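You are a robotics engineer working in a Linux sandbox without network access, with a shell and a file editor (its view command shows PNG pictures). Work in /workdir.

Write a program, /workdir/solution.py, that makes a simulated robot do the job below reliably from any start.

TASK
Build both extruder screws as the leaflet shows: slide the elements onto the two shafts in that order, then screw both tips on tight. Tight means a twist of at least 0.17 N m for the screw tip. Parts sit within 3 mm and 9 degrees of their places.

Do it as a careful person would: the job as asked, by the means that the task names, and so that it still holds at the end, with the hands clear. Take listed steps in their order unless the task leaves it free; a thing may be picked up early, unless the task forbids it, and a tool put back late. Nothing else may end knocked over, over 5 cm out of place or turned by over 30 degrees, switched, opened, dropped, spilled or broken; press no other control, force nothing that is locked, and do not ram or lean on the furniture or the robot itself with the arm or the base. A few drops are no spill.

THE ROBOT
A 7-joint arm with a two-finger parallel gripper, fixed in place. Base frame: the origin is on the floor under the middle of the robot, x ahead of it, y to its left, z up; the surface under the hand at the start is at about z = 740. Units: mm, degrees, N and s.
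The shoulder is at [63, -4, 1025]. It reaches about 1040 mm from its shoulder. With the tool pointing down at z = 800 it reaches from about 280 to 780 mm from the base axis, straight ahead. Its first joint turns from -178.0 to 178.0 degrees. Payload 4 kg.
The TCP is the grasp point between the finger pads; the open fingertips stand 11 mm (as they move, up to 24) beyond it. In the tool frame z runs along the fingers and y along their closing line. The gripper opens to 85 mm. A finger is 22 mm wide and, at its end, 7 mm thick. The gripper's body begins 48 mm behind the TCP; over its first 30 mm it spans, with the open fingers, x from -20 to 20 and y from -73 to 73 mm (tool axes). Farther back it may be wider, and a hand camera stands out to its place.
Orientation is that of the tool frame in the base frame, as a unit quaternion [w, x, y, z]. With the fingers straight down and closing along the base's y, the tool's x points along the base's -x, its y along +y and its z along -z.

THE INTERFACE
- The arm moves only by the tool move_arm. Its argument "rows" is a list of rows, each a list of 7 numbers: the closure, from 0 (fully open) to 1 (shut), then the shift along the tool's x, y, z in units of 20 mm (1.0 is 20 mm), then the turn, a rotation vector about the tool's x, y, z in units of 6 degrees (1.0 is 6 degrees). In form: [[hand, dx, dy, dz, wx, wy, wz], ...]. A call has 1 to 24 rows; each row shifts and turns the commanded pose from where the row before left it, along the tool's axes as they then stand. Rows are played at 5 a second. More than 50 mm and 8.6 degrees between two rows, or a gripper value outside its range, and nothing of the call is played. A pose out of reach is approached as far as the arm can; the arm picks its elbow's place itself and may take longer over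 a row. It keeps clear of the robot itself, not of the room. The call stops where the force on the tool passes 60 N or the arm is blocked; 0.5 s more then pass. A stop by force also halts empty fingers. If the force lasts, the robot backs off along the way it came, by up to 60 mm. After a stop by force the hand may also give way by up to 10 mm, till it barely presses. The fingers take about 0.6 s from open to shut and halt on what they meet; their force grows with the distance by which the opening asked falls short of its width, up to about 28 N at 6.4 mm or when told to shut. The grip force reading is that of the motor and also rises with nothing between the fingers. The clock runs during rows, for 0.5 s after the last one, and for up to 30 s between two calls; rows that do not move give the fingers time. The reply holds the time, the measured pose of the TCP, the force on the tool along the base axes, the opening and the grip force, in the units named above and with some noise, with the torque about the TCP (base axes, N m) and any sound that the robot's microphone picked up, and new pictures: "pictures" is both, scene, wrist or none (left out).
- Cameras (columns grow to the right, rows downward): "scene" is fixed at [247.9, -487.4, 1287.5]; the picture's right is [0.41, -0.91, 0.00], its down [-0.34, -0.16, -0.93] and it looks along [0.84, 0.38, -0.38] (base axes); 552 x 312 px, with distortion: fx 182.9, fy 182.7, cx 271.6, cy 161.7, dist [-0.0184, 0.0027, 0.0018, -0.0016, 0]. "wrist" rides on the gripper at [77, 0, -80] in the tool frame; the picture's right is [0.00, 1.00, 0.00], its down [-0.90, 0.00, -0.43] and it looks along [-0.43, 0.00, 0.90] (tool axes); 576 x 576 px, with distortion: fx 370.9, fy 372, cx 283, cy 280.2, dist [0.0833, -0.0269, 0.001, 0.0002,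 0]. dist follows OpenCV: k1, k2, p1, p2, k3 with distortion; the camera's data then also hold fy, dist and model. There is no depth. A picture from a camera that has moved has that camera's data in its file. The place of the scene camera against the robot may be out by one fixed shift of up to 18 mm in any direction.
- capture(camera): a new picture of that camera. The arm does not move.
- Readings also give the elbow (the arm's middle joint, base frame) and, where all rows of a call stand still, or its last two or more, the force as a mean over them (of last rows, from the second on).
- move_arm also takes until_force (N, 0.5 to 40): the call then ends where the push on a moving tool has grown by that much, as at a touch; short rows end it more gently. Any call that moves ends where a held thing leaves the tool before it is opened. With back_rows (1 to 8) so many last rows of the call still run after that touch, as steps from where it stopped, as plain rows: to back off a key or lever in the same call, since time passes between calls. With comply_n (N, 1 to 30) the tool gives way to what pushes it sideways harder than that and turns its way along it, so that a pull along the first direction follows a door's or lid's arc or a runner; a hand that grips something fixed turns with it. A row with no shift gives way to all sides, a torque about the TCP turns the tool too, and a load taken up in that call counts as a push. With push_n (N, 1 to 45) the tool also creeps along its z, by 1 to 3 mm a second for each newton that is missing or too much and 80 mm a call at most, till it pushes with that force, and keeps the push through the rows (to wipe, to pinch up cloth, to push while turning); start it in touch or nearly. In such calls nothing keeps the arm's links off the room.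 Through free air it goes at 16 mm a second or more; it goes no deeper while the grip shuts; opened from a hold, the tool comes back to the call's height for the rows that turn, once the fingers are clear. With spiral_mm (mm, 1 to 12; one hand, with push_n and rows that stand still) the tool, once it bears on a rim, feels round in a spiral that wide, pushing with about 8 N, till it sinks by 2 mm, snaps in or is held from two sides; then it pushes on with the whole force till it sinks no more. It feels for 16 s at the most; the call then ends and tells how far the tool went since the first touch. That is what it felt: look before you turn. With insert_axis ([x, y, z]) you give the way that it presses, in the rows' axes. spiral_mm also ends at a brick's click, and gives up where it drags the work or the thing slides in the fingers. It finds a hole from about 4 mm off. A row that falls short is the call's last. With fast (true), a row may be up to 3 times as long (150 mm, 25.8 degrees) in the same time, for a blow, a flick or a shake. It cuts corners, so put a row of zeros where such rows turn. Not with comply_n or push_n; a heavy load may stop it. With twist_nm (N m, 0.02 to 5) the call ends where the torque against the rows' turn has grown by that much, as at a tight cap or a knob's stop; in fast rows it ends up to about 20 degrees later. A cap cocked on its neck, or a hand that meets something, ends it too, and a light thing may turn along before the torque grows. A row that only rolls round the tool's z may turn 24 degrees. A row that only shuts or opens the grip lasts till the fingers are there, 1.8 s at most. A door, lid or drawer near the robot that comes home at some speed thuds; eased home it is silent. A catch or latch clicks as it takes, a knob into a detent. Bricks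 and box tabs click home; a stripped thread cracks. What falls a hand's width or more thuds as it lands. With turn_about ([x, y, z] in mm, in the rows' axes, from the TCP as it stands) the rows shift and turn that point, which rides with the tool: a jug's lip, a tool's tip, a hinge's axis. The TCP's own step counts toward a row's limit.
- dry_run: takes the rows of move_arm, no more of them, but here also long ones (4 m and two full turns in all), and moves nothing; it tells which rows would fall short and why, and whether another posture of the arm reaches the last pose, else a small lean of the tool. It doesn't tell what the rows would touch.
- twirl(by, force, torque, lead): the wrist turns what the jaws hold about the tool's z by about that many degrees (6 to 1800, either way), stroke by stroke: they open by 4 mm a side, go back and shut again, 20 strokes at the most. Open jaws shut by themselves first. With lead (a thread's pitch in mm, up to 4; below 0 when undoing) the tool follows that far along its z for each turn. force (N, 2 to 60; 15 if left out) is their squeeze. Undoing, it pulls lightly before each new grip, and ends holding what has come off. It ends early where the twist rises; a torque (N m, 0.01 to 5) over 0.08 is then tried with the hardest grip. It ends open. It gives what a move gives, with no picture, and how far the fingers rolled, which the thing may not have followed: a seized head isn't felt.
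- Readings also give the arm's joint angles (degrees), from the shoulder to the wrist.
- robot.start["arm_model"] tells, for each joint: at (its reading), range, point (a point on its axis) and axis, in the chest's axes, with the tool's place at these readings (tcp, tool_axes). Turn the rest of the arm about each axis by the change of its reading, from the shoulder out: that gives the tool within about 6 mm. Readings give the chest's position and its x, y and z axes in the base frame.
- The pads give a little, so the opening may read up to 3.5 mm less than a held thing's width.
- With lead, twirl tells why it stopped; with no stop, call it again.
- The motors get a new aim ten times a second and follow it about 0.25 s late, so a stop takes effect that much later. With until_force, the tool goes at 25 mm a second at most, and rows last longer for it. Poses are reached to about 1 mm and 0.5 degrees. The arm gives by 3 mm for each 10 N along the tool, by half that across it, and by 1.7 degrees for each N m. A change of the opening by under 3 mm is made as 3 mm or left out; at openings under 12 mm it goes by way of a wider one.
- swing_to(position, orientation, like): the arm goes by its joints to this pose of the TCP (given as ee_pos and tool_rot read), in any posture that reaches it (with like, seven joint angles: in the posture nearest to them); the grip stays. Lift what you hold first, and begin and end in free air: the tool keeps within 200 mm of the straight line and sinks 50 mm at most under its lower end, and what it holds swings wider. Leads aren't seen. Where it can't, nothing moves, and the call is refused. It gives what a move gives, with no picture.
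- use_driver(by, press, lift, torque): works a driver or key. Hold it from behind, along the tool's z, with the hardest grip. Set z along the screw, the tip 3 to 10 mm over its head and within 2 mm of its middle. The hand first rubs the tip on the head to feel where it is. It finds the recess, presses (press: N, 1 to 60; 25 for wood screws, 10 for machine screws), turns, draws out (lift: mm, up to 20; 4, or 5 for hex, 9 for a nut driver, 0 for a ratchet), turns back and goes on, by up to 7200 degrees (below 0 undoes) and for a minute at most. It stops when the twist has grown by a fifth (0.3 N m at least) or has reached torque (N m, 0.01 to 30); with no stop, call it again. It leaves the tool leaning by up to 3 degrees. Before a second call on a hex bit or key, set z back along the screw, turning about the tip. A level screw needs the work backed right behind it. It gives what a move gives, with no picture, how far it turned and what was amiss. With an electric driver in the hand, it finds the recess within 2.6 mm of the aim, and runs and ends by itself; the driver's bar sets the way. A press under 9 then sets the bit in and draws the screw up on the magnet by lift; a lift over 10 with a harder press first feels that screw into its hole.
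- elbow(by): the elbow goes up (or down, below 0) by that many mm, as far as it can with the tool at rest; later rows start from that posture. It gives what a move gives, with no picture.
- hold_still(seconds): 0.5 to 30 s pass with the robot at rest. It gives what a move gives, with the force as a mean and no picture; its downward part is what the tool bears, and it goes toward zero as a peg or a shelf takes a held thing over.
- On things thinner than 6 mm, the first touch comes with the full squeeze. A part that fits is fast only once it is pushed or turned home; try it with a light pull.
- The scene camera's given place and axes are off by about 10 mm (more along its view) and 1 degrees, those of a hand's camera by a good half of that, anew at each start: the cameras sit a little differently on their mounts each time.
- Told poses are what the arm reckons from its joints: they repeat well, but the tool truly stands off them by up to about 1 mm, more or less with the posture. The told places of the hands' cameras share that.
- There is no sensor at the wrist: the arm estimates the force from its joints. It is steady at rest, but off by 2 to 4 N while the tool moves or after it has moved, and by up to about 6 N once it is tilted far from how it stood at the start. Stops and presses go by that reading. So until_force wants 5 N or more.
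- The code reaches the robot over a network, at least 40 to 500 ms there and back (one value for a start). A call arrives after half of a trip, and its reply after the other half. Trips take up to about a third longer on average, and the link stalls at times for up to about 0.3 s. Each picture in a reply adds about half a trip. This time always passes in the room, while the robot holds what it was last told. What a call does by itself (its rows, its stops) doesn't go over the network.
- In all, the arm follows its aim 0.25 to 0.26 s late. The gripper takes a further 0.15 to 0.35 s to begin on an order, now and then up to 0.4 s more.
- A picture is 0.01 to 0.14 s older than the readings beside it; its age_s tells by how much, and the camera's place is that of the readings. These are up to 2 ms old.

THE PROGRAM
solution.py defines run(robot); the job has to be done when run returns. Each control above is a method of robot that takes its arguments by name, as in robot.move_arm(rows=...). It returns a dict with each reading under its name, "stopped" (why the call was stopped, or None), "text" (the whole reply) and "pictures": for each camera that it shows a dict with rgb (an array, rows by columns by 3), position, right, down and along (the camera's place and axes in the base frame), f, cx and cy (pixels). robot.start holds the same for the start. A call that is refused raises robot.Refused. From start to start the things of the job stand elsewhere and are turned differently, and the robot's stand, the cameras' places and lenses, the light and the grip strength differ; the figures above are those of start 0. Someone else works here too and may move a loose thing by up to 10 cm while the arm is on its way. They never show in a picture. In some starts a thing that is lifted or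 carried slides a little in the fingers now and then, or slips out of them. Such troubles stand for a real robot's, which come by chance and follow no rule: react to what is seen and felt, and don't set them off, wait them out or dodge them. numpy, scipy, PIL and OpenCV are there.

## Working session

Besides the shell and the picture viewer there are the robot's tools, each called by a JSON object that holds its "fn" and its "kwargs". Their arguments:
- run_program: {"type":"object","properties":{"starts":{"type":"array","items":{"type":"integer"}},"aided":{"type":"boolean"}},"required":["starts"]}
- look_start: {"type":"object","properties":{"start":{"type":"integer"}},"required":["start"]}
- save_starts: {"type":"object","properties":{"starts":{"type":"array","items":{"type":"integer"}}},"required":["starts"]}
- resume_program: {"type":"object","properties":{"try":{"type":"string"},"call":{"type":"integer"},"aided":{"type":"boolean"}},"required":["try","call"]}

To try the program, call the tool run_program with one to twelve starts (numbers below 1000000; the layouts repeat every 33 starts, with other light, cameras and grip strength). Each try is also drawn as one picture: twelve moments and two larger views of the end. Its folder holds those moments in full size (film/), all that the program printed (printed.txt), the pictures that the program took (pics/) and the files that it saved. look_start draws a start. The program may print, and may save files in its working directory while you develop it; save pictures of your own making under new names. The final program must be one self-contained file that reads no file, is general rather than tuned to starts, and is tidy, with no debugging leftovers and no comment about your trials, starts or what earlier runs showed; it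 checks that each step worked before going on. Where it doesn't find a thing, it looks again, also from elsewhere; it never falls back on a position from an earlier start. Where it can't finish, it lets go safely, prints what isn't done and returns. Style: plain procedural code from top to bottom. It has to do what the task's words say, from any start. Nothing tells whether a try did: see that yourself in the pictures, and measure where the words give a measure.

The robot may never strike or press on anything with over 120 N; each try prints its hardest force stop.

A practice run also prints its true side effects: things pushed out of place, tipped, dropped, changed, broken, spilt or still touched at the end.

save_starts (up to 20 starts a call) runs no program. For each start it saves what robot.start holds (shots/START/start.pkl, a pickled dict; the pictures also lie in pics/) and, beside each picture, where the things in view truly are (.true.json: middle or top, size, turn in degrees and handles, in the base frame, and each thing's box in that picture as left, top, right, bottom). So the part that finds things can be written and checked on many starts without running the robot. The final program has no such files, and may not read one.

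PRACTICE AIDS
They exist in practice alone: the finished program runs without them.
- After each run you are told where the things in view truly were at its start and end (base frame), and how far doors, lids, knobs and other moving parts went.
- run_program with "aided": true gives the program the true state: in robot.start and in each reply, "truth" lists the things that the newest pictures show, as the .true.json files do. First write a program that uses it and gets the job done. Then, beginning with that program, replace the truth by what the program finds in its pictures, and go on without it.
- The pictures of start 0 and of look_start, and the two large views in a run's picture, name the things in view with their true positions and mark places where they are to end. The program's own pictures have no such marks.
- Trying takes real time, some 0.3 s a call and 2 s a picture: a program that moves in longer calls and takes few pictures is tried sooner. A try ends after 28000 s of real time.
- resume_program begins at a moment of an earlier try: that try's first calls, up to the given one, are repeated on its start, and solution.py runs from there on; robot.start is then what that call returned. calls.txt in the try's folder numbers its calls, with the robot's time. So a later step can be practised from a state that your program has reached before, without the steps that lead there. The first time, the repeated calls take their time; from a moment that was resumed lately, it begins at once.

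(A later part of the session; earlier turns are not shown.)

```bash
cd /workdir && cat src/d_*.py src/e_*.py src/f_*.py
```

```text
# ---------------------------------------------------------------- moving

def adopt_measured_pose(w):
    """Takes the measured pose as the commanded one, as the robot does after a stop."""
    w.place, w.axes = np.array(w.reading["ee_pos"], float), measured_axes(w.reading)
    heading = np.degrees(np.arctan2(w.axes[0, 1], -w.axes[1, 1]))
    rough = w.reading["joint angles"][6] + azimuth(w.place)
    w.heading = rough + wrap(heading - rough)
    w.tilt = np.degrees(np.arctan2(w.axes[2, 0], -w.axes[2, 2]))


def follow(w, poses, step, settle, **options):
    """Leads the tool along close-set poses (x, y, z, heading, tilt). Tells whether it got through without a stop.

    A free move that ends with rows at rest leaves the measured pose as the start of the next one.
    """
    change = np.diff(poses, axis=0)
    effort = np.maximum(np.linalg.norm(change[:, :3], axis=1) / step, np.linalg.norm(change[:, 3:], axis=1) / 7.5)
    effort = np.r_[0, np.cumsum(effort + 1e-9)]
    rows, place, axes = [], w.place, w.axes
    for mark in np.linspace(0, effort[-1], int(np.ceil(effort[-1])) + 1)[1:]:
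        pose = np.array([np.interp(mark, effort, column) for column in poses.T])
        spin = Rotation.from_matrix(axes.T @ tool_axes(*pose[3:])).as_rotvec(degrees=True)
        rows.append([w.closure, *(axes.T @ (pose[:3] - place) / 20).tolist(), *(spin / 6).tolist()])
        place, axes = pose[:3], tool_axes(*pose[3:])
    rows += [[w.closure, 0, 0, 0, 0, 0, 0]] * settle
    for first in range(0, len(rows), 24):
        w.reading = w.robot.move_arm(rows=rows[first:first + 24], **options)
        if w.reading["stopped"] or "out of reach" in w.reading["text"]:
            adopt_measured_pose(w)
            return False
    w.place, w.axes, (w.heading, w.tilt) = place, axes, poses[-1, 3:]
    if settle and not options:
        w.place, w.axes = np.array(w.reading["ee_pos"], float), measured_axes(w.reading)
    return True


def move(w, place, heading=None, tilt=None, step=45.0, settle=0, **options):
    """Moves the tool in a straight line."""
    goal = [*place, w.heading if heading is None else heading, w.tilt if tilt is None else tilt]
    return follow(w, np.array([[*w.place, w.heading, w.tilt], goal]), step, settle, **options)


def travel_tilt(tilt):
    return float(np.clip(tilt, 0, 35))


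def rise(w):
    """Goes straight up to the travelling height, easing a steep tilt of the hand once it is above the shafts."""
    if w.place[2] < TRAVEL_Z - 3:
        stages = [(w.place[2], w.tilt), (max(w.place[2], LEAN_Z), w.tilt), (TRAVEL_Z, travel_tilt(w.tilt))]
        follow(w, np.array([[*w.place[:2], z, w.heading, tilt] for z, tilt in stages]), 45.0, 0)


def descend(w, place, tilt):
    """Comes down from the travelling height to a place in free air."""
    stages = [[*w.place, w.heading, w.tilt], [*place[:2], LEAN_Z, w.heading, tilt], [*place, w.heading, tilt]]
    return follow(w, np.array(stages), 45.0, 2)


def travel(w, place, heading, tilt):
    """Goes round the robot, above everything on the bench, with the wrist neither too near nor too far."""
    rise(w)
    if abs(w.reading["joint angles"][4]) > 110:
        move(w, at_height(w.place, TRAVEL_Z + 80))
        swing(w, at_height(SHOULDER[:2] + 480 * direction(azimuth(w.place)), TRAVEL_Z + 80), azimuth(w.place), 0.0)
    if abs(w.reading["joint angles"][2]) > 55:
        w.reading = w.robot.elbow(by=300)
    ends = [[np.linalg.norm(p[:2] - SHOULDER[:2]), azimuth(p), p[2], h, t]
            for p, h, t in ((w.place, w.heading, w.tilt), (place, heading, tilt))]
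    out, around, z, headings, tilts = np.linspace(*ends, 60).T
    along, aside = WRIST_TO_TCP * np.sin(np.radians(tilts)) * direction(headings - around).T
    wrist = np.hypot(out - along, aside)
    wrist = np.clip(wrist, min(330, wrist[0], wrist[-1]), max(650, wrist[0], wrist[-1]))
    xy = SHOULDER[:2] + direction(around) * (along + np.sqrt(np.maximum(wrist ** 2 - aside ** 2, 0)))[:, None]
    return follow(w, np.column_stack([xy, z, headings, tilts]), 45.0, 1)


def set_opening(w, opening):
    closure = float(1 - opening / FULL_OPENING)
    if closure != w.closure:
        w.closure = closure
        w.reading = w.robot.move_arm(rows=[[closure, 0, 0, 0, 0, 0, 0]] * 2)


def roll(w, opening, heading):
    """Sets the opening, then turns the upright hand briskly about its own axis."""
    w.closure = float(1 - opening / FULL_OPENING)
    count = int(np.ceil(abs(heading - w.heading) / 22))
    rows = [[w.closure, 0, 0, 0, 0, 0, float(w.heading - heading) / count / 6]] * count
    w.reading = w.robot.move_arm(rows=[[w.closure, 0, 0, 0, 0, 0, 0]] * 2 + rows)
    w.heading, w.axes = heading, tool_axes(heading, 0.0)
    if w.reading["stopped"]:
        adopt_measured_pose(w)


def swing(w, place, heading, tilt):
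    """Goes by the joints to a pose in free air, ending with the elbow up."""
    q = Rotation.from_matrix(tool_axes(heading, tilt)).as_quat()
    toward = azimuth(place - WRIST_TO_TCP * tool_axes(heading, tilt)[:, 2])
    try:
        w.reading = w.robot.swing_to(position=place.tolist(), orientation=np.roll(q, 1).tolist(),
                                     like=[float(toward), 15, 0, 80, 0, 85 - float(tilt), float(heading - toward)])
    except w.robot.Refused:
        return
    adopt_measured_pose(w)


def tcp_for_camera(w, camera_place, heading, tilt):
    return camera_place - tool_axes(heading, tilt) @ w.camera_in_tool


def look_from_above(w, target, heading=None, height=420.0, by_joints=False):
    """A view with a point of the bench in the middle of the part that the fingers leave free."""
    out = np.linalg.norm(target[:2] - SHOULDER[:2])
    camera = SHOULDER[:2] + direction(azimuth(target)) * np.clip(out, 470, 620)
    heading = azimuth(target) if heading is None else heading
    tilt = 9.5 + np.degrees(np.arctan2((target[:2] - camera) @ direction(heading), height))
    place = tcp_for_camera(w, at_height(camera, TABLE_Z + height), heading, tilt)
    if by_joints:
        swing(w, place, heading, tilt)
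    travel(w, place, heading, tilt)
    return take_view(w)


def look_along(w, target, heading, tilt, above_axis):
    """A view with the target that many degrees above the camera's axis."""
    slant = np.radians(tilt - 25.5 + above_axis)
    place = tcp_for_camera(w, target, heading, tilt)
    place += np.r_[-np.tan(slant) * direction(heading), 1.0] * (TRAVEL_Z - place[2])
    travel(w, place, heading, tilt)
    return take_view(w)


# ---------------------------------------------------------------- the stand

def teal_mask(rgb, white):
    r, g, b = np.moveaxis(cv2.GaussianBlur(rgb, (0, 0), 1.0) / white + 0.02, -1, 0)
    return ((r < 0.86 * g) & (b > 0.85 * g) & (b < 1.25 * g) & (g > 0.12)).astype(np.uint8)


def spot_plate(w, view):
    """The level frame of the largest teal patch that could be the plate, and whether it is all in view."""
    place, axes = camera_pose(view, w.mount)
    grid = level_grid(place + axes[:, 2] * (PLATE_Z - place[2]) / axes[2, 2], PLATE_Z, 600, 2.0)
    teal = teal_mask(sample(view.rgb, project(view, w.mount, grid)), table_colour(view))
    teal = cv2.morphologyEx(teal, cv2.MORPH_OPEN, np.ones((3, 3), np.uint8))
    teal = cv2.morphologyEx(teal, cv2.MORPH_CLOSE, np.ones((15, 15), np.uint8))
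    count, labels = cv2.connectedComponents(teal)
    patches = [grid[labels == i][:, :2] for i in range(1, count)]
    patches = [p for p in patches if 500 < len(p) < 7000]
    if not patches:
        return None, False
    nearest = min(patches, key=lambda p: np.linalg.norm(p.mean(0) - SHOULDER[:2]))
    middle, size, angle = cv2.minAreaRect(nearest.astype(np.float32))
    heading = angle if size[0] < size[1] else angle + 90
    heading = azimuth(middle) + wrap(heading - azimuth(middle), 180)
    whole = np.all(np.abs(np.sort(size) - 2 * PLATE_HALF - 6) < 20)
    return np.array([*middle, heading]), whole


def peak(scores):
    """Row, column (to a fraction of a cell) and value of the highest score; None if it lies on the border."""
    i, j = np.unravel_index(np.argmax(scores), scores.shape)
    if not (0 < i < scores.shape[0] - 1 and 0 < j < scores.shape[1] - 1):
        return None
    fraction = [(a - c) / (2 * (a + c - 2 * b) - 1e-9) for a, b, c in (scores[i - 1:i + 2, j], scores[i, j - 1:j + 2])]
    return np.array([i, j]) + fraction, scores[i, j]


def find_plate_screws(w, view, reach):
    """Pixels of the plate's corner screws that show within reach (mm) of where they are expected."""
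    step, found = 0.4, {}
    rim = np.linalg.norm(level_grid((0, 0), 0, 6.0, step), axis=-1)
    template = np.clip(4.5 - rim, 0, 1).astype(np.float32)
    sight = open_sight(view, w.mount)
    for index, screw in enumerate(from_frame(w.stand, PLATE_SCREWS)):
        grid = level_grid(screw, PLATE_Z + 1, 6.0 + reach, step)
        pixels = project(view, w.mount, grid)
        patch = sample(view.rgb, pixels)
        redness = (patch[..., 0] - patch[..., 1]) / (patch.sum(-1) + 10)
        best = peak(cv2.matchTemplate(redness, template, cv2.TM_CCOEFF_NORMED))
        if best is not None and best[1] > 0.75 and sample(sight, pixels).min() > 0.5:
            found[index] = project(view, w.mount, at_height(screw + best[0] * step - reach, PLATE_Z + 1))
    return found


def fit_stand(w, views, reach):
    """Fits the stand's place and the camera's seat on its mount to the plate's screws in all views."""
    sightings = [(view, find_plate_screws(w, view, reach)) for view in views]
    sightings = [(view, list(found), np.array(list(found.values()))) for view, found in sightings if len(found) > 1]
    if not sightings:
        return 0

    def misfit(x):
        screws = at_height(from_frame(x[6:9], PLATE_SCREWS), PLATE_Z + 1 + x[9])
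        errors = [(project(view, x[:6], screws[which]) - pixels).ravel() for view, which, pixels in sightings]
        return np.concatenate(errors + [x[:3] / 12, x[3:6] / 1.5, x[9:] / 2])

    fit = least_squares(misfit, np.r_[w.mount, w.stand, 0.0], loss="soft_l1", f_scale=0.7)
    w.mount, w.stand = fit.x[:6], fit.x[6:9]
    return int(np.sum(np.abs(fit.fun[:-7]).reshape(-1, 2).max(1) < 2))


# ---------------------------------------------------------------- the leaflet and the loose parts

def find_leaflet(w, views):
    """The level frame at the middle of the leaflet's foot, behind the stand; None if none shows."""
    us, vs = np.arange(100.0, 400.0), np.arange(-380.0, 381.0, 4.0)
    best = (0.0, None)
    shades = [np.log(v.rgb.sum(-1) + 10) for v in views]
    sights = [bench_sight(w, v) for v in views]
    for turn in np.arange(-12.0, 12.1, 1.0):
        frame = w.stand + [0, 0, turn]
        points = at_height(from_frame(frame, np.stack(np.meshgrid(us, vs, indexing="ij"), -1)), TABLE_Z)
        total, weight = 0.0, 0.01
        for view, shade, sight in zip(views, shades, sights):
            pixels = project(view, w.mount, points)
            seen = cv2.erode(sample(sight, pixels), np.ones((9, 1), np.uint8))
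            total = total + seen * np.gradient(cv2.GaussianBlur(sample(shade, pixels), (3, 5), 1.0), axis=0)
            weight = weight + seen
        edge = np.clip(np.abs(total / weight) / 0.02, 0, 1)
        line = cv2.blur(edge, (int(2 * LEAFLET_HALF / 4), 1), borderType=cv2.BORDER_CONSTANT)
        rows = np.flatnonzero(line.max(1) > 0.7)
        if len(rows):
            row = rows[0] + np.argmax(line[rows[0]:rows[0] + 4].max(1))
            foot = np.array([*from_frame(frame, [us[row], vs[np.argmax(line[row])]]), frame[2]])
            score = line[row].max() + (us[-1] - into_frame(w.stand, foot)[0]) / 100
            best = max(best, (score, foot), key=lambda pair: pair[0])
    return best[1]


def column_outline(middle, radius, low, high):
    ring = middle + radius * direction(np.arange(0, 360, 30))
    return np.vstack([at_height(ring, low), at_height(ring, high)])


def bench_sight(w, view):
    """Mask of the pixels that neither the hand, the stand nor the leaflet fills."""
    mask = open_sight(view, w.mount)
    plate = box_corners(*[(-half - 1, half + 1) for half in PLATE_HALF], (TABLE_Z, PLATE_Z))
    solids = [at_height(from_frame(w.stand, plate[:, :2]), plate[:, 2])]
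    for shaft, top in zip(from_frame(w.stand, SHAFTS), w.stack_top):
        solids += [column_outline(shaft, 19, PLATE_Z, top), column_outline(shaft, 10, top, SHAFT_TOP_Z + 2)]
    if w.leaflet is not None:
        sheet = np.array([[u, v * (LEAFLET_HALF + 6), z] for u, z in ((-4, TABLE_Z), (185, 1006)) for v in (-1, 1)])
        solids.append(at_height(from_frame(w.leaflet, sheet[:, :2]), sheet[:, 2]))
    for solid in solids:
        blot(mask, outline_in_view(view, w.mount, solid))
    return mask


def outline_in_view(view, mount, corners):
    """Pixels whose hull covers the part of a convex solid that lies in the camera's field."""
    share = np.linspace(0, 1, 25)[:, None, None, None]
    points = (corners[:, None] * share + corners[None] * (1 - share)).reshape(-1, 3)
    place, axes = camera_pose(view, mount)
    q = (points - place) @ axes
    inside = np.abs(q[:, :2]).max(1) < 1.3 * q[:, 2]
    return project(view, mount, points[inside]) if inside.any() else np.full((1, 2), -9.0)


def disc(inner, outer, step):
    rim = np.linalg.norm(level_grid((0, 0), 0, outer, step), axis=-1)
    kernel = ((rim >= inner) & (rim <= outer)).astype(np.float32)
    return kernel / kernel.sum()


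def colour_masks(relative):
    """Which pixels have each kind's colour; relative holds colours as multiples of the bench's."""
    r, g, b = np.moveaxis(relative, -1, 0) + 0.03
    warm = r > 1.3 * b
    return {"reverse": b > 1.5 * r, "mixing": warm & (g > 0.67 * r), "tip": (r > 1.6 * b) & (g <= 0.67 * r),
            "kneading": ~warm & (b < 1.5 * r) & (r > 0.8 * g) & (g < 0.5)}


def identify(w, view, sight, xy, ground):
    """Kind and middle of the part that lies near xy; ground is the bench's colour there."""
    step = 0.75
    grid = level_grid(xy, TABLE_Z + 10, 27, step)
    pixels = project(view, w.mount, grid)
    relative = cv2.GaussianBlur(sample(view.rgb, pixels), (0, 0), 1.0) / ground
    seen = sample(sight, pixels) > 0.99
    near = seen & (np.linalg.norm(grid[..., :2] - xy, axis=-1) < 22)
    masks = {kind: mask & near for kind, mask in colour_masks(relative).items()}
    area = {kind: mask.sum() * step ** 2 for kind, mask in masks.items()}
    kind = max(("reverse", "mixing", "tip"), key=area.get)
    if area[kind] < 110:
        body = near & (np.linalg.norm(grid[..., :2] - xy, axis=-1) < 14)
        kind = "kneading" if area["kneading"] > 330 and np.percentile(relative[body, 1], 60) < 0.52 else "conveying"
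    if kind == "conveying":
        grid = level_grid(xy, TABLE_Z + HEIGHT[kind], 24, step)
        shade = np.log(sample(view.rgb, project(view, w.mount, grid)).sum(-1) + 20)
        quarters = np.array_split(direction(np.arange(0, 360, 15)), 4)
        rims = [np.mean([window(shade, 9 * d / step, 33) for d in quarter], axis=0) for quarter in quarters]
        hole = window(cv2.filter2D(shade, -1, disc(0, 6, step)), np.zeros(2), 33)
        best = peak(np.min(rims, axis=0) + np.mean(rims, axis=0) - 2 * hole)
        return kind, xy + (best[0] - 16) * step if best else xy
    count, labels, stats, _ = cv2.connectedComponentsWithStats(masks[kind].astype(np.uint8))
    points = grid[labels == 1 + np.argmax(stats[1:, cv2.CC_STAT_AREA])][:, :2]
    hull = cv2.moments(cv2.convexHull((points - xy).astype(np.float32)))
    middle = xy + np.array([hull["m10"], hull["m01"]]) / max(hull["m00"], 1)
    place, _ = camera_pose(view, w.mount)
    return kind, middle + (place[:2] - middle) * (min(HEIGHT[kind], 20) / 2 - 10) / (place[2] - TABLE_Z - 10)


def new_part(kind, xy, doubt):
    """A loose part. Once measured it has a yaw if it stands, or the heading of its axis if it lies on its side.

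    top points from its foot to its top, where that is known; failed lists the grasps that did not get it.
    """
    return SimpleNamespace(kind=kind, xy=xy, doubt=doubt, yaw=None, certainty=0.0, axis=None, top=np.zeros(3), failed=[])


def spot_parts(w, view):
    """The parts that a view shows on the bench, and a test for places where it shows bare bench."""
    step, level = 1.5, TABLE_Z + 13
    place, _ = camera_pose(view, w.mount)
    height, sight, white = place[2] - level, bench_sight(w, view), table_colour(view)
    grid = level_grid(place, level, step * round(0.9 * height / step), step)
    pixels = project(view, w.mount, grid)
    seen = sample(sight, pixels) > 0.99
    rgb = sample(cv2.GaussianBlur(view.rgb, (0, 0), max(0.6, 220 / height)), pixels)
    filled = np.where(seen[..., None], rgb, white)
    ground = cv2.resize(cv2.medianBlur(filled[::2, ::2].astype(np.uint8), 27), rgb.shape[1::-1]).astype(np.float32) + 1
    tint, relative = np.log(ground / white), np.log((rgb + 2) / ground)
    bench = (np.ptp(tint, axis=-1) < 0.15) & (tint.mean(-1) > -0.7)
    slope = np.hypot(*np.gradient(np.log(rgb.mean(-1) + 8))) / step
    busy = (slope > 0.035) | (np.abs(relative.mean(-1)) > 0.33) | (np.ptp(relative, axis=-1) > 0.25) | ~bench
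    busy = cv2.morphologyEx((busy & seen).astype(np.float32), cv2.MORPH_CLOSE, (disc(0, 3, step) > 0).astype(np.uint8))

    def share(inner, outer):
        kernel = disc(inner, outer, step)
        visible = cv2.filter2D(seen.astype(np.float32), -1, kernel, borderType=cv2.BORDER_CONSTANT)
        return cv2.filter2D(busy * seen, -1, kernel, borderType=cv2.BORDER_CONSTANT) / (visible + 1e-3), visible

    (core, core_seen), (body, body_seen), (around, around_seen) = share(0, 10.5), share(0, 18), share(25.5, 33)
    score = core * core_seen + body * body_seen - around
    tops = (score == cv2.dilate(score, np.ones((21, 21), np.uint8))) & (core > 0.75) & (body > 0.42) & (around < 0.3)
    parts = []
    for i, j in zip(*np.nonzero(tops & bench & (body_seen > 0.8) & (around_seen > 0.5))):
        slant = np.linalg.norm(grid[i, j, :2] - place[:2]) / height
        if slant < 0.8 and all(np.linalg.norm(grid[i, j, :2] - p.xy) > 22 for p in parts):
            kind, xy = identify(w, view, sight, grid[i, j, :2], ground[i, j])
            doubt = height / 400 + 2 * slant + 25 * (1 - body_seen[i, j])
            parts.append(new_part(kind, xy, doubt))

    def is_bare(xy):
        i, j = np.round((xy - grid[0, 0, :2]) / step).astype(int)
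        return 0 <= min(i, j) and max(i, j) < len(grid) and core_seen[i, j] > 0.8 and core[i, j] < 0.3

    return parts, is_bare
```

```bash
cd /workdir && cat src/g_*.py src/h_*.py
```

```text
# ---------------------------------------------------------------- measuring one part

def level_patch(w, view, xy, z, reach):
    """The picture about a point as seen from straight above, as slopes of each colour's logarithm per mm."""
    place, _ = camera_pose(view, w.mount)
    pixel = np.linalg.norm(at_height(xy, z) - place) / view.focal[0]
    step = 0.25 if pixel < 0.6 else 0.4
    grid = level_grid(xy, z, step * round((reach + 24) / step), step)
    rgb = cv2.GaussianBlur(sample(view.rgb, project(view, w.mount, grid)), (0, 0), 0.6 * pixel / step)
    slopes = np.array(np.gradient(np.log(rgb + 15), axis=(0, 1)), np.float32) / step * max(1.0, pixel / 0.5)
    roughness = np.sqrt(np.mean(slopes ** 2, axis=-1).sum(0))
    noise = 0.03 + 1.5 * np.median(roughness)
    return SimpleNamespace(xy=xy, points=grid[..., :2], step=step, size=2 * int(reach / step) + 1, rgb=rgb, slopes=slopes,
                           roughness=roughness / (roughness + noise), noise=noise, camera=place - at_height(xy, z),
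                           doubled=np.sum((slopes[0] + 1j * slopes[1]) ** 2, axis=-1))


def rim_scores(patch, angles, length, rims):
    """For each middle within reach, how clearly edges run along rims given as (radius, depth, weight)."""
    step, total = patch.step, 0.0
    offsets = level_grid((0, 0), 0, step * np.ceil(length / 2 / step + 1), step)[..., :2]
    for angle in angles:
        normal = direction(angle)
        line = np.maximum(1 - np.abs(offsets @ normal) / step, 0) * (np.abs(offsets @ direction(angle + 90)) < length / 2)
        slope = (normal[0] * patch.slopes[0] + normal[1] * patch.slopes[1]).astype(np.float32)
        edge = np.sqrt(np.mean(cv2.filter2D(slope, -1, line / line.sum()) ** 2, axis=-1))
        edge = edge / (edge + patch.noise)
        for radius, depth, weight in rims:
            sunk = depth / (patch.camera[2] + depth)
            for side in (-1, 1):
                offset = side * radius * (1 - sunk) * normal + sunk * patch.camera[:2]
                total = total + weight * window(edge, offset / step, patch.size)
    return total / (2 * len(angles))


def best_middle(patch, scores):
    best = peak(scores)
    return (patch.xy, 0.0) if best is None else (patch.xy + (best[0] - patch.size // 2) * patch.step, best[1])


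def body_points_of(kind, axis):
    """Points whose hull is a part on the bench, about its middle: upright, or lying with its top toward axis."""
    half, around = HEIGHT[kind] / 2, direction(np.arange(0, 360, 15))
    rings = [(12, -half), (12, half - 16), (3, half)] if kind == "tip" else [(13.5, -half), (13.5, half)]
    points = np.vstack([at_height(radius * around, z) for radius, z in rings])
    return points if axis is None else points @ tool_axes(axis, 90).T


def outline_scores(patch, solid, points):
    """For each middle within reach, how well a map of what looks solid fills the outline of the given points."""
    size = len(solid) - patch.size + 1
    outside = np.ones((size, size), np.float32)
    corners = patch.camera[:2] + (points[:, :2] - patch.camera[:2]) * patch.camera[2] / (patch.camera[2] - points[:, 2:])
    blot(outside, corners[:, ::-1] / patch.step + size // 2)
    return cv2.matchTemplate(solid.astype(np.float32), 1 - outside, cv2.TM_CCOEFF_NORMED)


def solid_map(patch, kind):
    """How much each point of a patch looks like a part of that kind rather than like the bench."""
    relative = np.log(patch.rgb + 10) - np.log(np.median(patch.rgb[[0, -1]], axis=(0, 1)) + 10)
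    shade = relative.mean(-1)
    if kind == "conveying":
        return np.minimum(np.abs(shade - cv2.GaussianBlur(shade, (0, 0), 1.0 / patch.step)), 0.03)
    if kind == "kneading":
        return np.clip(shade / np.percentile(shade, 5), 0.55, 0.8)
    return np.clip((relative[..., 2] - relative[..., 0]) * (1 if kind == "reverse" else -1), 0, 0.6)


def measure_lying(w, view, kind, xy, reach):
    """Middle and axis of a part that lies on its side near xy, or None if none shows there."""
    patch = level_patch(w, view, xy, TABLE_Z + RADIUS[kind], reach)
    solid = solid_map(patch, kind)
    if kind == "conveying":
        flights = patch.doubled[np.linalg.norm(patch.points - xy, axis=-1) < 14]
        if np.abs(flights.sum()) < 0.3 * np.abs(flights).sum():
            return None
        axes, least = [np.degrees(np.angle(flights.sum())) / 2 - FLIGHT_ANGLE], 0.55
    else:
        standing = body_points_of(kind, None) + [0, 0, HEIGHT[kind] / 2 - RADIUS[kind]]
        axes = np.arange(0.0, 360.0 if kind == "tip" else 180.0, 4.0)
        least = max(0.7, outline_scores(patch, solid, standing).max() - 0.02)
    fits = [(*best_middle(patch, outline_scores(patch, solid, body_points_of(kind, axis))), axis) for axis in axes]
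    middle, score, axis = max(fits, key=lambda fit: fit[1])
    return SimpleNamespace(xy=middle, axis=axis) if score > least else None


def bore_facing(patch, middle):
    """The direction of the bore's flats (modulo 60 degrees), from the edges round its middle."""
    strength = np.clip(9.5 - np.linalg.norm(patch.points - middle, axis=-1), 0, 1) * np.abs(patch.doubled) ** 0.5
    return np.degrees(np.angle(np.sum(strength * np.exp(3j * np.angle(patch.doubled))))) / 6


def flank_strength(w, view, middle, z, lobes):
    """How clearly the two flanks of an oval top face show if its lobes point that way."""
    around = np.arange(-57.0, 58.0, 3.0)
    radius = 10.3 + 0.00094 * around ** 2
    outward = direction(lobes + np.array([[90.0], [270.0]]) + around)
    shade = np.log(cv2.GaussianBlur(view.rgb.mean(-1), (0, 0), 0.6) + 15)
    inside, outside = (sample(shade, project(view, w.mount, at_height(middle + (radius[:, None] + out) * outward, z)))
                       for out in (-0.45, 0.45))
    edge = np.abs(gaussian_filter1d(inside - outside, 2, mode="nearest"))
    return np.mean(edge / (edge + 0.05))


def measure_part(w, view, kind, xy, foot_z, reach):
    """Middle and turn of an upright part within reach (mm) of xy, or None if none shows there."""
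    top_z = foot_z + HEIGHT[kind]
    patch = level_patch(w, view, xy, top_z, reach)
    if kind == "tip":
        outline = body_points_of(kind, None) - [0, 0, HEIGHT[kind] / 2]
        middle, score = best_middle(patch, outline_scores(patch, solid_map(patch, kind), outline))
        return SimpleNamespace(xy=middle, yaw=0.0, certainty=1.0, bore=0.0) if score > 0.75 else None
    face = window(cv2.filter2D(patch.roughness, -1, disc(9, 10, patch.step)), np.zeros(2), patch.size)
    rims = [(BORE_MOUTH, 0, 0.5), (BORE, 1, 0.3), (BORE, HEIGHT[kind], 0.2)]
    facing = bore_facing(patch, xy)
    for _ in range(2):
        middle, score = best_middle(patch, rim_scores(patch, facing + np.array([0, 60, 120]), 6.5, rims) - face)
        facing = bore_facing(patch, middle)
    if score < 0.1:
        return None
    yaws = facing + np.array([0, 60, 120])
    strengths = np.array([flank_strength(w, view, middle, top_z, yaw + TOP_LOBES.get(kind, 0)) for yaw in yaws])
    certainty = np.ptp(np.sort(strengths)[1:])
    return SimpleNamespace(xy=middle, yaw=yaws[np.argmax(strengths)], certainty=certainty, bore=score)


def is_upside_down(w, view, kind, seen, top_z):
    """Whether the face that shows is an element's foot. Only two kinds have ends that differ."""
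    if kind == "kneading":
        top, foot = (max(flank_strength(w, view, seen.xy, top_z, seen.yaw + lobes + turn) for turn in (0, 60, 120))
                     for lobes in (TOP_LOBES[kind], 0))
        return foot > top
    if kind == "mixing":
        around = np.arange(0.0, 360.0, 2.0)
        teeth = at_height(seen.xy + np.array([12.6, 13.2, 13.8])[:, None, None] * direction(seen.yaw + around), top_z)
        colour = np.log(sample(view.rgb, project(view, w.mount, teeth)) + 10).mean(0)
        return (colour[:, 0] - colour[:, 2]) @ np.sin(np.radians(12 * around)) < 0
    return False


def note_sighting(part, seen):
    """Takes over a new measurement, but keeps the lobes of an earlier one that showed them more clearly."""
    same_flats = part.yaw is not None and abs(wrap(seen.yaw - part.yaw, 60)) < 12
    if same_flats and part.certainty > seen.certainty:
        part.xy, part.yaw = seen.xy, part.yaw + wrap(seen.yaw - part.yaw, 60)
    else:
        part.xy, part.yaw, part.certainty = seen.xy, seen.yaw, seen.certainty


def inspect_part(w, view, part):
    """Measures a part on the bench, whether it stands or lies. Tells whether it shows."""
    standing = measure_part(w, view, part.kind, part.xy, TABLE_Z, 7)
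    lying = None if standing and standing.bore > 0.19 else measure_lying(w, view, part.kind, part.xy, 9)
    if lying:
        part.xy, part.axis, part.yaw = lying.xy, lying.axis, None
        if part.kind == "tip":
            part.top = at_height(direction(part.axis), 0)
    elif standing:
        part.axis = None
        note_sighting(part, standing)
    return bool(lying or standing)


def new_foot_on_shaft(w, before, after, shaft):
    """The foot height of what has come onto a shaft between two views from one place; None if nothing has."""
    seat, xy = w.stack_top[shaft], w.shafts[shaft]
    zs = np.arange(seat, SHAFT_TOP_Z + 2)
    facing = np.degrees(np.arctan2(after.place[1] - xy[1], after.place[0] - xy[0]))
    ring = xy + 11 * direction(facing + np.arange(-70, 71, 5))
    points = at_height(np.broadcast_to(ring, (len(zs), *ring.shape)), zs[:, None])
    old, new = (sample(cv2.GaussianBlur(view.rgb, (0, 0), 1.5), project(view, w.mount, points)) / table_colour(view)
                for view in (before, after))
    change = np.percentile(np.abs(np.log((new + 0.08) / (old + 0.08))).max(-1), 70, axis=1)
    # Steel on the steel collar shows faintly, and mostly against the plate behind it.
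    least, slack = (0.22, 85) if seat == SEAT_Z else (0.45, 3)
    changed = np.flatnonzero(np.convolve(change > least, np.ones(12), "valid") == 12)
    if not len(changed):
        return None
    return seat if changed[0] < slack else min(zs[changed[0]] + 8, HEX_TOP_Z)


# ---------------------------------------------------------------- choosing how to hold the hand

def box_surface(box, spacing):
    ticks = [np.linspace(low, high, int(np.ceil((high - low) / spacing)) + 1) for low, high in box]
    points = np.stack(np.meshgrid(*ticks, indexing="ij"), -1).reshape(-1, 3)
    return points[np.any(np.isclose(points[:, :, None], np.array(box, float)), axis=(1, 2))]


def finger_points(opening):
    return np.vstack([box_surface(box, 4 if box[2][1] > 0 else 8) for box in finger_boxes(opening)])


def body_points():
    """The gripper's body, the camera and the wrist, in the tool frame."""
    boxes = [((-21, 21), (-40, 40), (-80, -48)), ((-55, -30), (-20, 20), (-127, -78)),
             ((30, 100), (-20, 20), (-122, -78)), ((30, 82), (-46, 46), (-168, -132))]
    ring = 39 * direction(np.arange(0, 360, 15))
    return np.vstack([box_surface(box, 9) for box in boxes] + [at_height(ring, z) for z in np.arange(-80, -330, -10.0)])


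def gap(beside, above):
    """Distance to an upright solid, from the distances beside it and above it."""
    return np.where((beside > 0) & (above > 0), np.hypot(beside, above), np.maximum(beside, above))


def shaft_columns(w, which=(0, 1)):
    shafts = from_frame(w.stand, SHAFTS)
    return [(shafts[i], radius, top) for i in which
            for radius, top in ((17.5, SEAT_Z), (14.5, w.stack_top[i]), (7.0, SHAFT_TOP_Z))]


def clearance(w, points, columns):
    """Least distance of each set of points from the columns, the plate, the leaflet and the back of the bench."""
    x, y, z = np.moveaxis(points.astype(np.float32), -1, 0)
    u, v = np.moveaxis(np.abs(into_frame(w.stand, points)) - PLATE_HALF, -1, 0)
    least = gap(gap(u, v), z - PLATE_Z)
    if w.leaflet is not None:
        u, v = np.moveaxis(into_frame(w.leaflet, points), -1, 0)
        least = np.minimum(least, gap(np.abs(v) - LEAFLET_HALF, 0.57 * (z - TABLE_Z) - 0.82 * u) - 3)
        least = np.minimum(least, np.minimum(gap(100 - u, z - 890), 180 - u))
    for xy, radius, top in columns:
        least = np.minimum(least, gap(np.hypot(x - xy[0], y - xy[1]) - radius, z - top))
    return least.min(-1)


def reach_cost(place, fingers, least_bend=-30):
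    """0 where the arm takes that TCP place and finger direction with ease, inf where it cannot."""
    wrist = place - WRIST_TO_TCP * fingers - SHOULDER
    out, span = np.hypot(wrist[..., 0], wrist[..., 1]), np.linalg.norm(wrist, axis=-1)
    rise = np.arctan2(wrist[..., 2], out)
    upper = rise + np.arccos(np.clip((UPPER_ARM ** 2 + span ** 2 - FOREARM ** 2) / (2 * UPPER_ARM * span), -1, 1))
    fore = rise - np.arccos(np.clip((FOREARM ** 2 + span ** 2 - UPPER_ARM ** 2) / (2 * FOREARM * span), -1, 1))
    along = np.sum(wrist[..., :2] * fingers[..., :2], -1) / out
    bend = np.degrees(np.arctan2(along * np.sin(fore) - fingers[..., 2] * np.cos(fore),
                                 along * np.cos(fore) + fingers[..., 2] * np.sin(fore)))
    cost = np.maximum(span - 690, 0) / 15 + np.maximum(15 - bend, 0) / 12 + np.maximum(np.degrees(upper) - 78, 0) / 6
    return np.where((span < 728) & (span > 275) & (bend > least_bend) & (bend < 112) & (upper < np.radians(87)), cost, np.inf)


def grasp_offset(heading, tilt, back=0.0):
    """From the foot of a part's axis to the TCP that grasps it, with the fingertips just off the bench."""
    cos, sin = direction(tilt)
    return at_height(-(12 * sin + back) * direction(heading), 2 + 24 * cos + 11 * abs(sin))


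def pose_costs(xy, foot_z, headings, tilt, back):
    """TCP places, tool axes and reach costs for a part with its foot at one place, for many headings."""
    axes = np.array([tool_axes(h, tilt) for h in headings])
    places = at_height(xy, foot_z) + grasp_offset(headings, tilt, back)
    high = np.array([tool_axes(h, travel_tilt(tilt))[:, 2] for h in headings])
    cost = reach_cost(places, axes[:, :, 2]) + np.maximum(reach_cost(at_height(places, LEAN_Z), axes[:, :, 2]),
                                                          reach_cost(at_height(places, TRAVEL_Z), high, 3))
    return places, axes, cost + ((headings - azimuth(xy)) / 75) ** 4 / 3


def tightness(room, ample):
    return np.where(room > 0.5, 12 * (np.maximum(ample - room, 0) / ample) ** 2, np.inf)


def clear_grasps(w, part, headings, tilt, back, width):
    """Those of the grasps at the given headings that are clear of everything and within reach, with their costs."""
    places, axes, cost = pose_costs(part.xy, TABLE_Z, headings, tilt, back)
    ok = np.isfinite(cost) & (np.abs(headings - azimuth(part.xy)) < 140)
    if not ok.any():
        return []
    columns = shaft_columns(w) + [(p.xy, RADIUS[p.kind] + (1 if p.axis is None else 5), TABLE_Z + 29)
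                                  for p in w.parts if p is not part and np.linalg.norm(p.xy - part.xy) < 180]
    opening = width + (13 if part.axis is None else 19)
    fingers, body = (clearance(w, places[ok, None] + points @ axes[ok].transpose(0, 2, 1), columns)
                     for points in (finger_points(opening), body_points()))
    costs = cost[ok] + tightness(fingers, 9) + tightness(body - 2, 14) + TILTS.get(tilt, 0)
    for failed in part.failed:
        costs += np.maximum(6 - np.hypot(headings[ok] - failed.heading, tilt - failed.tilt) / 6, 0)
    return [SimpleNamespace(kind=part.kind, heading=heading, tilt=tilt, release_tilt=tilt, back=back, width=width,
                            opening=opening, cost=cost, direct=False)
            for heading, cost in zip(headings[ok], costs) if np.isfinite(cost)]


def all_round(xy):
    return azimuth(xy) + np.arange(-135.0, 136.0, 5.0)


def upright_grasps(w, part, tables):
    """Grasps for a standing part. One is direct if the part can go from it to the shaft without being set down."""
    options = [option for tilt in TILTS for back in {0.0, 4.0 * (tilt > 20) - 4.0 * (tilt < 0)}
               for option in clear_grasps(w, part, all_round(part.xy), tilt, back, 2 * RADIUS[part.kind])]
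    for option in options:
        if part.kind == "tip":
            onward = IMPOSSIBLE if option.tilt else 0.0
        elif option.tilt not in tables:
            onward = IMPOSSIBLE
        elif part.yaw is None:
            onward = tables[option.tilt].costs.min()
        else:
            onward = threading_plan(w, tables[option.tilt], part.kind, part.yaw - option.heading)[0]
        option.direct = onward < DETOUR
        option.cost += min(onward, DETOUR) + abs(option.back) / 4
    return options


def swinging_grasps(w, part, headings, way, back, width):
    """Grasps after which the fingers are swung by a quarter turn, or nearly so, before they open.

    way is 1 to raise the end toward the heading, -1 to raise the other and 0 where either will do.
    """
    options = []
    for tilt in TILTS:
        release_tilt = np.clip(tilt + 90 * (way or np.sign(11 - tilt)), -40, 62)
        for option in clear_grasps(w, part, headings, tilt, back, width) if abs(release_tilt - tilt) > 60 else []:
            option.release_tilt = release_tilt
            option.cost += (90 - abs(release_tilt - tilt)) / 5
            options.append(option)
    return options


def lying_grasps(w, part):
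    """Grasps that stand a lying part up or, at a higher cost, only take it to a better place."""
    options = []
    for quarter in range(4):
        heading = azimuth(part.xy) + wrap(part.axis + 90 * quarter - azimuth(part.xy))
        headings, way = heading + np.arange(-20, 21, 5), np.round(direction(heading) @ part.top[:2])
        back, width = 6.0 * way * (part.kind == "tip"), HEIGHT[part.kind] if quarter % 2 else 2 * RADIUS[part.kind]
        found = [option for tilt in TILTS for option in clear_grasps(w, part, headings, tilt, back, width)]
        for option in found:
            option.cost += DETOUR
        if quarter % 2 == 0:
            found += swinging_grasps(w, part, headings, way, back, width)
        for option in found:
            option.cost += ((option.heading - heading) / 8) ** 2
        options += found
    return options


def threading_table(w, shaft, tilt):
    """For each heading: the cost of lowering an element along a shaft, and how low its foot can be taken."""
    xy, seat = from_frame(w.stand, SHAFTS[shaft]), w.stack_top[shaft]
    headings = azimuth(xy) + np.arange(-120.0, 121.0, 5.0)
    columns = shaft_columns(w, [1 - shaft]) + shaft_columns(w, [shaft])[2:]
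    hand = np.vstack([finger_points(42.0)[::3], body_points()])
    depths, costs = np.unique(np.maximum(seat, [836.0, 850.0, 862.0, 878.0, 898.0])), []
    for depth in depths:
        places, axes, cost = pose_costs(xy, depth, headings, tilt, 2.0)
        room = clearance(w, places[:, None] + hand @ axes.transpose(0, 2, 1), columns)
        costs.append(maximum_filter1d(np.minimum(cost + tightness(room - 3, 8), IMPOSSIBLE), 3) + (depth - depths[0]) / 8)
    return SimpleNamespace(headings=headings, costs=np.min(costs, axis=0), depths=depths[np.argmin(costs, axis=0)])


def threading_plan(w, table, kind, turn):
    """Cost, heading and lowest foot height for an element whose lobes are turned that far from the hand's heading."""
    period = 60 if kind == "mixing" else 180
    headings = w.stand[2] + 90 - wrap(turn, period) + period * np.arange(-6, 7)
    costs = np.interp(headings, table.headings, table.costs, left=IMPOSSIBLE, right=IMPOSSIBLE)
    heading = headings[np.argmin(costs)]
    return costs.min(), heading, table.depths[np.argmin(np.abs(table.headings - heading))]


def choose_grasp(w, part, tables):
    if part.axis is not None:
        options = lying_grasps(w, part)
    elif part.top[2] < -0.7:
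        options = swinging_grasps(w, part, all_round(part.xy), 0, 0.0, 2 * RADIUS[part.kind])
    else:
        options = upright_grasps(w, part, tables)
    return min(options, key=lambda option: option.cost, default=None)
```

```bash
cd /workdir && cat src/i_*.py src/j_*.py src/k_*.py
```

```text
# ---------------------------------------------------------------- looking round

def update_map(w, view):
    """Enters what a view shows into the list of loose parts."""
    found, is_bare = spot_parts(w, view)
    w.parts = [part for part in w.parts if not is_bare(part.xy)]
    for new in found:
        known = next((part for part in w.parts if np.linalg.norm(part.xy - new.xy) < 22), None)
        if known is None:
            w.parts.append(new)
        elif new.doubt < 1.25 * known.doubt:
            known.kind, known.xy, known.doubt = new.kind, new.xy, new.doubt


def find_stand(w, first_view):
    """Looks for the stand until it is seen whole from above, and returns that view."""
    guess, _ = spot_plate(w, first_view)
    targets = [SHOULDER[:2] + 560 * direction(angle) for angle in (0, 35, 70, -35, -70)]
    while guess is not None or targets:
        for _ in range(3):
            view = look_from_above(w, targets.pop(0) if guess is None else guess[:2], by_joints=True)
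            guess, whole = spot_plate(w, view)
            if whole:
                w.stand = guess
                if fit_stand(w, [view], 12) >= 3:
                    return view
            if guess is None:
                break
        guess = None
    raise Trouble("the stand with the shafts was not found")


def survey(w, first_view):
    """Measures the stand and the camera's seat, and finds the leaflet and the parts."""
    views = [find_stand(w, first_view)]
    for uv in [(-140, 0), (-140, 260), (130, 260), (130, 0), (130, -260), (-140, -260)]:
        views.append(look_from_above(w, from_frame(w.stand, uv)))
    for turn, tilt, above_axis in [(-80, 25, 10), (-40, 0, 15), (0, 10, -5), (40, 0, 15), (80, 25, 10)]:
        views.append(look_along(w, at_height(w.stand, PLATE_Z), w.stand[2] + turn, tilt, above_axis))
    if min([fit_stand(w, views, reach) for reach in (12, 4, 3)][1:]) < 12:
        raise Trouble("the stand could not be measured")
    w.shafts, w.leaflet = from_frame(w.stand, SHAFTS), find_leaflet(w, views)
    for view in views:
        update_map(w, view)


def search_places(w):
    """Places from which the whole bench can be seen, each with the hand's heading."""
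    ahead = azimuth(w.stand)
    places = [SHOULDER[:2] + out * direction(angle) for out, apart in ((400, 36), (700, 20))
              for angle in ahead + np.arange(-(72 // apart), 72 // apart + 1) * apart]
    places += list(from_frame(w.stand, [(-90, 0), (100, 0), (0, 140), (0, -140)]))
    return [(place, azimuth(place) + turn) for place in places for turn in (0, 45 * np.sign(ahead - azimuth(place) + 0.1))]


def look_at_shafts(w):
    """A slanted view of both shafts, always from the same place."""
    rise(w)
    set_opening(w, 42)
    side = 55 if azimuth(w.stand) < w.stand[2] else -55
    return look_along(w, at_height(w.stand, 880), azimuth(w.stand) + side, 35, 12)


# ---------------------------------------------------------------- picking and placing

def is_held(w, grasp):
    return abs(w.reading["width"] + 0.5 - grasp.width) < 3


def tcp_for_foot(grasp, xy, foot_z, heading):
    return at_height(xy, foot_z) + grasp_offset(heading, grasp.tilt, grasp.back)


def held_foot(w, grasp):
    """Where the foot of the held part is."""
    return np.array(w.reading["ee_pos"]) - grasp_offset(w.heading, grasp.tilt, grasp.back)


def choose_part(w, kind, tables, unsearched):
    """The part of a kind that is easiest to take, and the grasp for it. Searches the bench while none is at hand."""
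    while True:
        choices = [(part, choose_grasp(w, part, tables)) for part in w.parts if part.kind == kind and len(part.failed) < 6]
        best = min([(part, grasp) for part, grasp in choices if grasp is not None], default=None,
                   key=lambda choice: choice[1].cost + choice[0].doubt / 2 + 8 * len(choice[0].failed))
        if best and (len(best[0].failed) < 2 or not unsearched):
            return best
        if not unsearched:
            raise Trouble(f"no {kind} part was found within reach")
        unsearched.sort(key=lambda look: np.linalg.norm(look[0] - w.place[:2]) + 30 * abs(look[1] - azimuth(look[0])))
        update_map(w, look_from_above(w, *unsearched.pop(0)))


def hover(w, grasp, xy):
    above = at_height(tcp_for_foot(grasp, xy, TABLE_Z, grasp.heading), TRAVEL_Z)
    return travel(w, above, grasp.heading, travel_tilt(grasp.tilt))


def come_near(w, grasp, xy):
    """Brings the hand to a little above the place of a grasp."""
    return hover(w, grasp, xy) and descend(w, tcp_for_foot(grasp, xy, TABLE_Z + 45, grasp.heading), grasp.tilt)


def pick(w, part, grasp, tables):
    """Takes a part off the bench. Returns the grasp that holds it, or None if the part wasn't taken."""
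    rise(w)
    set_opening(w, grasp.opening)
    hover(w, grasp, part.xy)
    view = take_view(w)
    update_map(w, view)
    if not (any(p is part for p in w.parts) and part.kind == grasp.kind and inspect_part(w, view, part)):
        return None
    grasp = choose_grasp(w, part, tables)
    if grasp is None:
        return None
    set_opening(w, grasp.opening)
    if not come_near(w, grasp, part.xy):
        return None
    if part.axis is None:
        seen = measure_part(w, take_view(w), part.kind, part.xy, TABLE_Z, 6)
        if seen is None:
            return None
        note_sighting(part, seen)
        grasp.turn, grasp.certainty = part.yaw - grasp.heading, part.certainty
    approach = [[*tcp_for_foot(grasp, part.xy, TABLE_Z + z, grasp.heading), grasp.heading, grasp.tilt] for z in (34, 0)]
    if not follow(w, np.array([[*w.place, w.heading, w.tilt]] + approach), 5, 1, until_force=8):
        return None
    set_opening(w, 0)
    if not is_held(w, grasp):
        set_opening(w, grasp.opening)
        return None
    w.parts, grasp.top = [p for p in w.parts if p is not part], part.top @ w.axes
    rise(w)
    return grasp


def set_aside(w, grasp):
    """Stands the held part on an open piece of the bench, where it can be taken in any way. False if it got lost."""
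    spots = np.array([SHOULDER[:2] + out * direction(azimuth(w.stand) + angle)
                      for out in range(400, 581, 20) for angle in range(-40, 41, 2)])
    others = np.array([part.xy for part in w.parts] + [SHOULDER[:2]])
    free = np.linalg.norm(spots[:, None] - others, axis=-1).min(1)
    off_stand = np.linalg.norm(spots[:, None] - from_frame(w.stand, SHAFTS), axis=-1).min(1)
    score = np.minimum(free, 90) + np.minimum(off_stand, 170) - np.linalg.norm(spots - w.place[:2], axis=1) / 20
    while np.isfinite(score.max()):
        part = new_part(grasp.kind, spots[np.argmax(score)], 5.0)
        score[np.linalg.norm(spots - part.xy, axis=1) < 40] = -np.inf
        options = clear_grasps(w, part, all_round(part.xy), grasp.release_tilt, grasp.back, grasp.width)
        release = min(options, key=lambda option: option.cost, default=None)
        if release and come_near(w, release, part.xy) and lower(w, release, part.xy, TABLE_Z - 1, 3) < TABLE_Z + 12:
            set_opening(w, release.opening)
            part.top = w.axes @ grasp.top
            w.parts.append(part)
            return True
        if not is_held(w, grasp):
            return False
    raise Trouble("no free place was found to set a part down")


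def measure_in_hand(w, grasp):
    """Corrects the grasp by where the held part is seen to be. Tells whether it is the right way up."""
    foot, view = held_foot(w, grasp), take_view(w)
    seen = measure_part(w, view, grasp.kind, foot[:2], foot[2], 6)
    if seen is None:
        return True
    if is_upside_down(w, view, grasp.kind, seen, foot[2] + HEIGHT[grasp.kind]):
        grasp.top = -w.axes[2]
        return False
    part = SimpleNamespace(yaw=grasp.turn + w.heading, certainty=grasp.certainty)
    note_sighting(part, seen)
    grasp.back += (part.xy - foot[:2]) @ direction(w.heading)
    grasp.turn, grasp.certainty = part.yaw - w.heading, part.certainty
    return True


# ---------------------------------------------------------------- the elements

def lower(w, grasp, xy, foot_z, step):
    """Lowers the held part until its foot is at that height or something bears it. Returns the height reached."""
    goal = tcp_for_foot(grasp, xy, foot_z, w.heading)
    path = [w.place, at_height(goal, max(w.place[2] - 2, goal[2])), goal]
    follow(w, np.array([[*place, w.heading, w.tilt] for place in path]), step, 0, until_force=8)
    return held_foot(w, grasp)[2]


def go_over_shaft(w, grasp, shaft, heading):
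    return travel(w, at_height(tcp_for_foot(grasp, w.shafts[shaft], 0, heading), TRAVEL_Z), heading, grasp.tilt)


def is_over_shaft(w, grasp, shaft):
    return np.linalg.norm(held_foot(w, grasp)[:2] - w.shafts[shaft]) < 25


def find_shaft_end(w, grasp, shaft, heading):
    """Feels round for the place where the held element sinks over the shaft's end. Tells whether it did."""
    for offset in [(0, 0), (2.5, 0), (-2.5, 0), (0, 2.5), (0, -2.5), (5, 0), (-5, 0)]:
        xy = from_frame(np.array([*w.shafts[shaft], heading]), offset)
        above = tcp_for_foot(grasp, xy, SHAFT_TOP_Z + 7, heading)
        if not (is_held(w, grasp) and move(w, above, heading, step=20, settle=1)):
            return False
        if lower(w, grasp, xy, HEX_TOP_Z - 16, 2) < SHAFT_TOP_Z - 3.5:
            return True
        move(w, w.place + [0, 0, 7])
    return False


def slide_down(w, grasp, shaft, heading, depth):
    """Works the held element from the shaft's end onto the hexagon and down it. Tells whether it went on."""
    seat = w.stack_top[shaft]
    for twist in (0, 8, -8, 16, -16, 24, -24):
        foot = held_foot(w, grasp)
        if foot[2] < HEX_TOP_Z - 9 or not is_held(w, grasp):
            break
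        move(w, tcp_for_foot(grasp, foot, foot[2] + 1, heading + twist), heading + twist)
        lower(w, grasp, foot[:2], HEX_TOP_Z - 22, 2)
    foot = held_foot(w, grasp)
    if foot[2] > HEX_TOP_Z - 9 or not is_held(w, grasp):
        return False
    lower(w, grasp, foot[:2], max(depth, seat + 6), 5)
    w.shafts[shaft] = (w.shafts[shaft] + held_foot(w, grasp)[:2]) / 2
    if depth <= seat:
        lower(w, grasp, foot[:2], seat - 8, 2)
    set_opening(w, grasp.opening)
    return True


def grip_on_shaft(w, grasp, shaft, heading, foot_z):
    """Takes hold again of a part that hangs on a shaft. Tells whether it is held."""
    rise(w)
    set_opening(w, grasp.opening)
    go_over_shaft(w, grasp, shaft, heading)
    lower(w, grasp, w.shafts[shaft], foot_z, 5)
    set_opening(w, 0)
    if not is_held(w, grasp):
        set_opening(w, grasp.opening)
    return is_held(w, grasp)


def thread_element(w, grasp, shaft, table):
    """Slides the held element down a shaft and looks whether it has landed. Tells whether it is in place."""
    _, heading, depth = threading_plan(w, table, grasp.kind, grasp.turn)
    go_over_shaft(w, grasp, shaft, heading)
    went_on = find_shaft_end(w, grasp, shaft, heading) and slide_down(w, grasp, shaft, heading, depth)
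    for _ in range(3):
        if is_held(w, grasp) or not is_over_shaft(w, grasp, shaft):
            return False
        view = look_at_shafts(w)
        foot_z = new_foot_on_shaft(w, w.shafts_view, view, shaft)
        if foot_z is None and not went_on:
            return False
        if foot_z is None or foot_z == w.stack_top[shaft]:
            w.shafts_view = view
            return True
        if grip_on_shaft(w, grasp, shaft, heading, max(foot_z, depth)):
            went_on = slide_down(w, grasp, shaft, heading, depth)
    raise Trouble(f"a {grasp.kind} element hangs on shaft {shaft + 1}")


# ---------------------------------------------------------------- the tips

def holds_against_pull(w):
    """Whether the gripped tip stays put under a light pull."""
    start, before = w.place, w.robot.hold_still(seconds=0.5)["ft_force"][2]
    move(w, start + [0, 0, 6], step=3)
    pull = before - w.reading["ft_force"][2]
    move(w, start, step=3)
    return pull > 4


def start_thread(w, grasp, shaft):
    """Sets the held tip on the shaft's end and gives it a first turn. Tells whether the thread has taken."""
    xy, ahead = w.shafts[shaft], azimuth(w.shafts[shaft])
    go_over_shaft(w, grasp, shaft, ahead + 80)
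    if is_held(w, grasp) and move(w, tcp_for_foot(grasp, xy, SHAFT_TOP_Z + 7, w.heading), step=20, settle=1):
        if lower(w, grasp, xy, HEX_TOP_Z - 4, 2) > SHAFT_TOP_Z - 3.5 and is_held(w, grasp):
            w.reading = w.robot.move_arm(rows=[[w.closure, 0, 0, 0, 0, 0, 0]] * 2, push_n=8, spiral_mm=4)
            adopt_measured_pose(w)
    if not is_held(w, grasp):
        if not (is_over_shaft(w, grasp, shaft) and grip_on_shaft(w, grasp, shaft, ahead + 80, HEX_TOP_Z + 4)):
            return False
    move(w, w.place - [0, 0, 2.5], ahead - 80, 0.0)
    return is_held(w, grasp) and holds_against_pull(w)


def regrip_tip(w, grasp, shaft, heading):
    """Lets go of the tip, turns the hand back to that heading and centres it."""
    roll(w, grasp.opening, heading)
    move(w, tcp_for_foot(grasp, w.shafts[shaft], HEX_TOP_Z + 0.5, heading), heading, 0.0)


def screw_tip(w, grasp, shaft):
    """Screws the held tip onto a shaft until the twist shows it tight. Tells whether it went on."""
    if not start_thread(w, grasp, shaft):
        return False
    ahead, grasp.back = azimuth(w.shafts[shaft]), 0.0
    for _ in range(8):
        regrip_tip(w, grasp, shaft, ahead + 120)
        roll(w, 0, ahead - 120)
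        if w.reading["width"] < 5:
            return False
    for limit in [{}] + [{"twist_nm": TIGHT}] * 8:
        regrip_tip(w, grasp, shaft, ahead + 50)
        set_opening(w, 0)
        move(w, w.place, ahead - 50, **limit)
        if "torque grew" in (w.reading["stopped"] or ""):
            break
    else:
        w.doubts.append(f"the tip of shaft {shaft + 1} was not felt to be tight")
    set_opening(w, grasp.opening)
    return True


# ---------------------------------------------------------------- the job

def fit_part(w, kind, shaft):
    """Gets one part of that kind onto a shaft."""
    tables = {} if kind == "tip" else {tilt: threading_table(w, shaft, tilt) for tilt in TILTS if 20 < tilt <= 35}
    unsearched = search_places(w)
    for _ in range(20):
        part, plan = choose_part(w, kind, tables, unsearched)
        grasp = pick(w, part, plan, tables)
        if grasp is None:
            part.failed.append(plan)
            continue
        if grasp.direct and is_held(w, grasp) and measure_in_hand(w, grasp):
            if screw_tip(w, grasp, shaft) if kind == "tip" else thread_element(w, grasp, shaft, tables[grasp.tilt]):
                w.stack_top[shaft] += HEIGHT[kind]
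                return
        if not (is_held(w, grasp) and set_aside(w, grasp)):
            update_map(w, look_from_above(w, w.place))
        unsearched = search_places(w)
    raise Trouble(f"the {kind} part would not go onto its shaft")


def stand_clear(w):
    """Sets down whatever the hand still holds, and lifts the hand."""
    if w.closure == 1 and w.reading["width"] > 5:
        move(w, at_height(w.place, TABLE_Z + 20), step=5, until_force=8)
        set_opening(w, w.reading["width"] + 13)
    rise(w)


def run(robot):
    first_view = make_view(robot.start["pictures"]["wrist"], robot.start)
    w = SimpleNamespace(robot=robot, reading=robot.start, closure=0.0, mount=np.zeros(6), stand=None, leaflet=None,
                        camera_in_tool=(first_view.place - first_view.tcp) @ first_view.tool,
                        shafts=None, shafts_view=None, stack_top=[SEAT_Z, SEAT_Z], parts=[], doubts=[])
    adopt_measured_pose(w)
    steps = [(kind, shaft) for kind in ORDER + ["tip"] for shaft in (0, 1)]
    try:
        survey(w, first_view)
        w.shafts_view = look_at_shafts(w)
        while steps:
            fit_part(w, *steps[0])
            steps.pop(0)
    except (Trouble, robot.Refused) as trouble:
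        print(f"Stopped: {trouble}.")
    stand_clear(w)
    undone = [f"{kind} on shaft {shaft + 1}" for kind, shaft in steps] + w.doubts
    print("Not done: " + "; ".join(undone) if undone else "Both screws are built and their tips are tight.")
```

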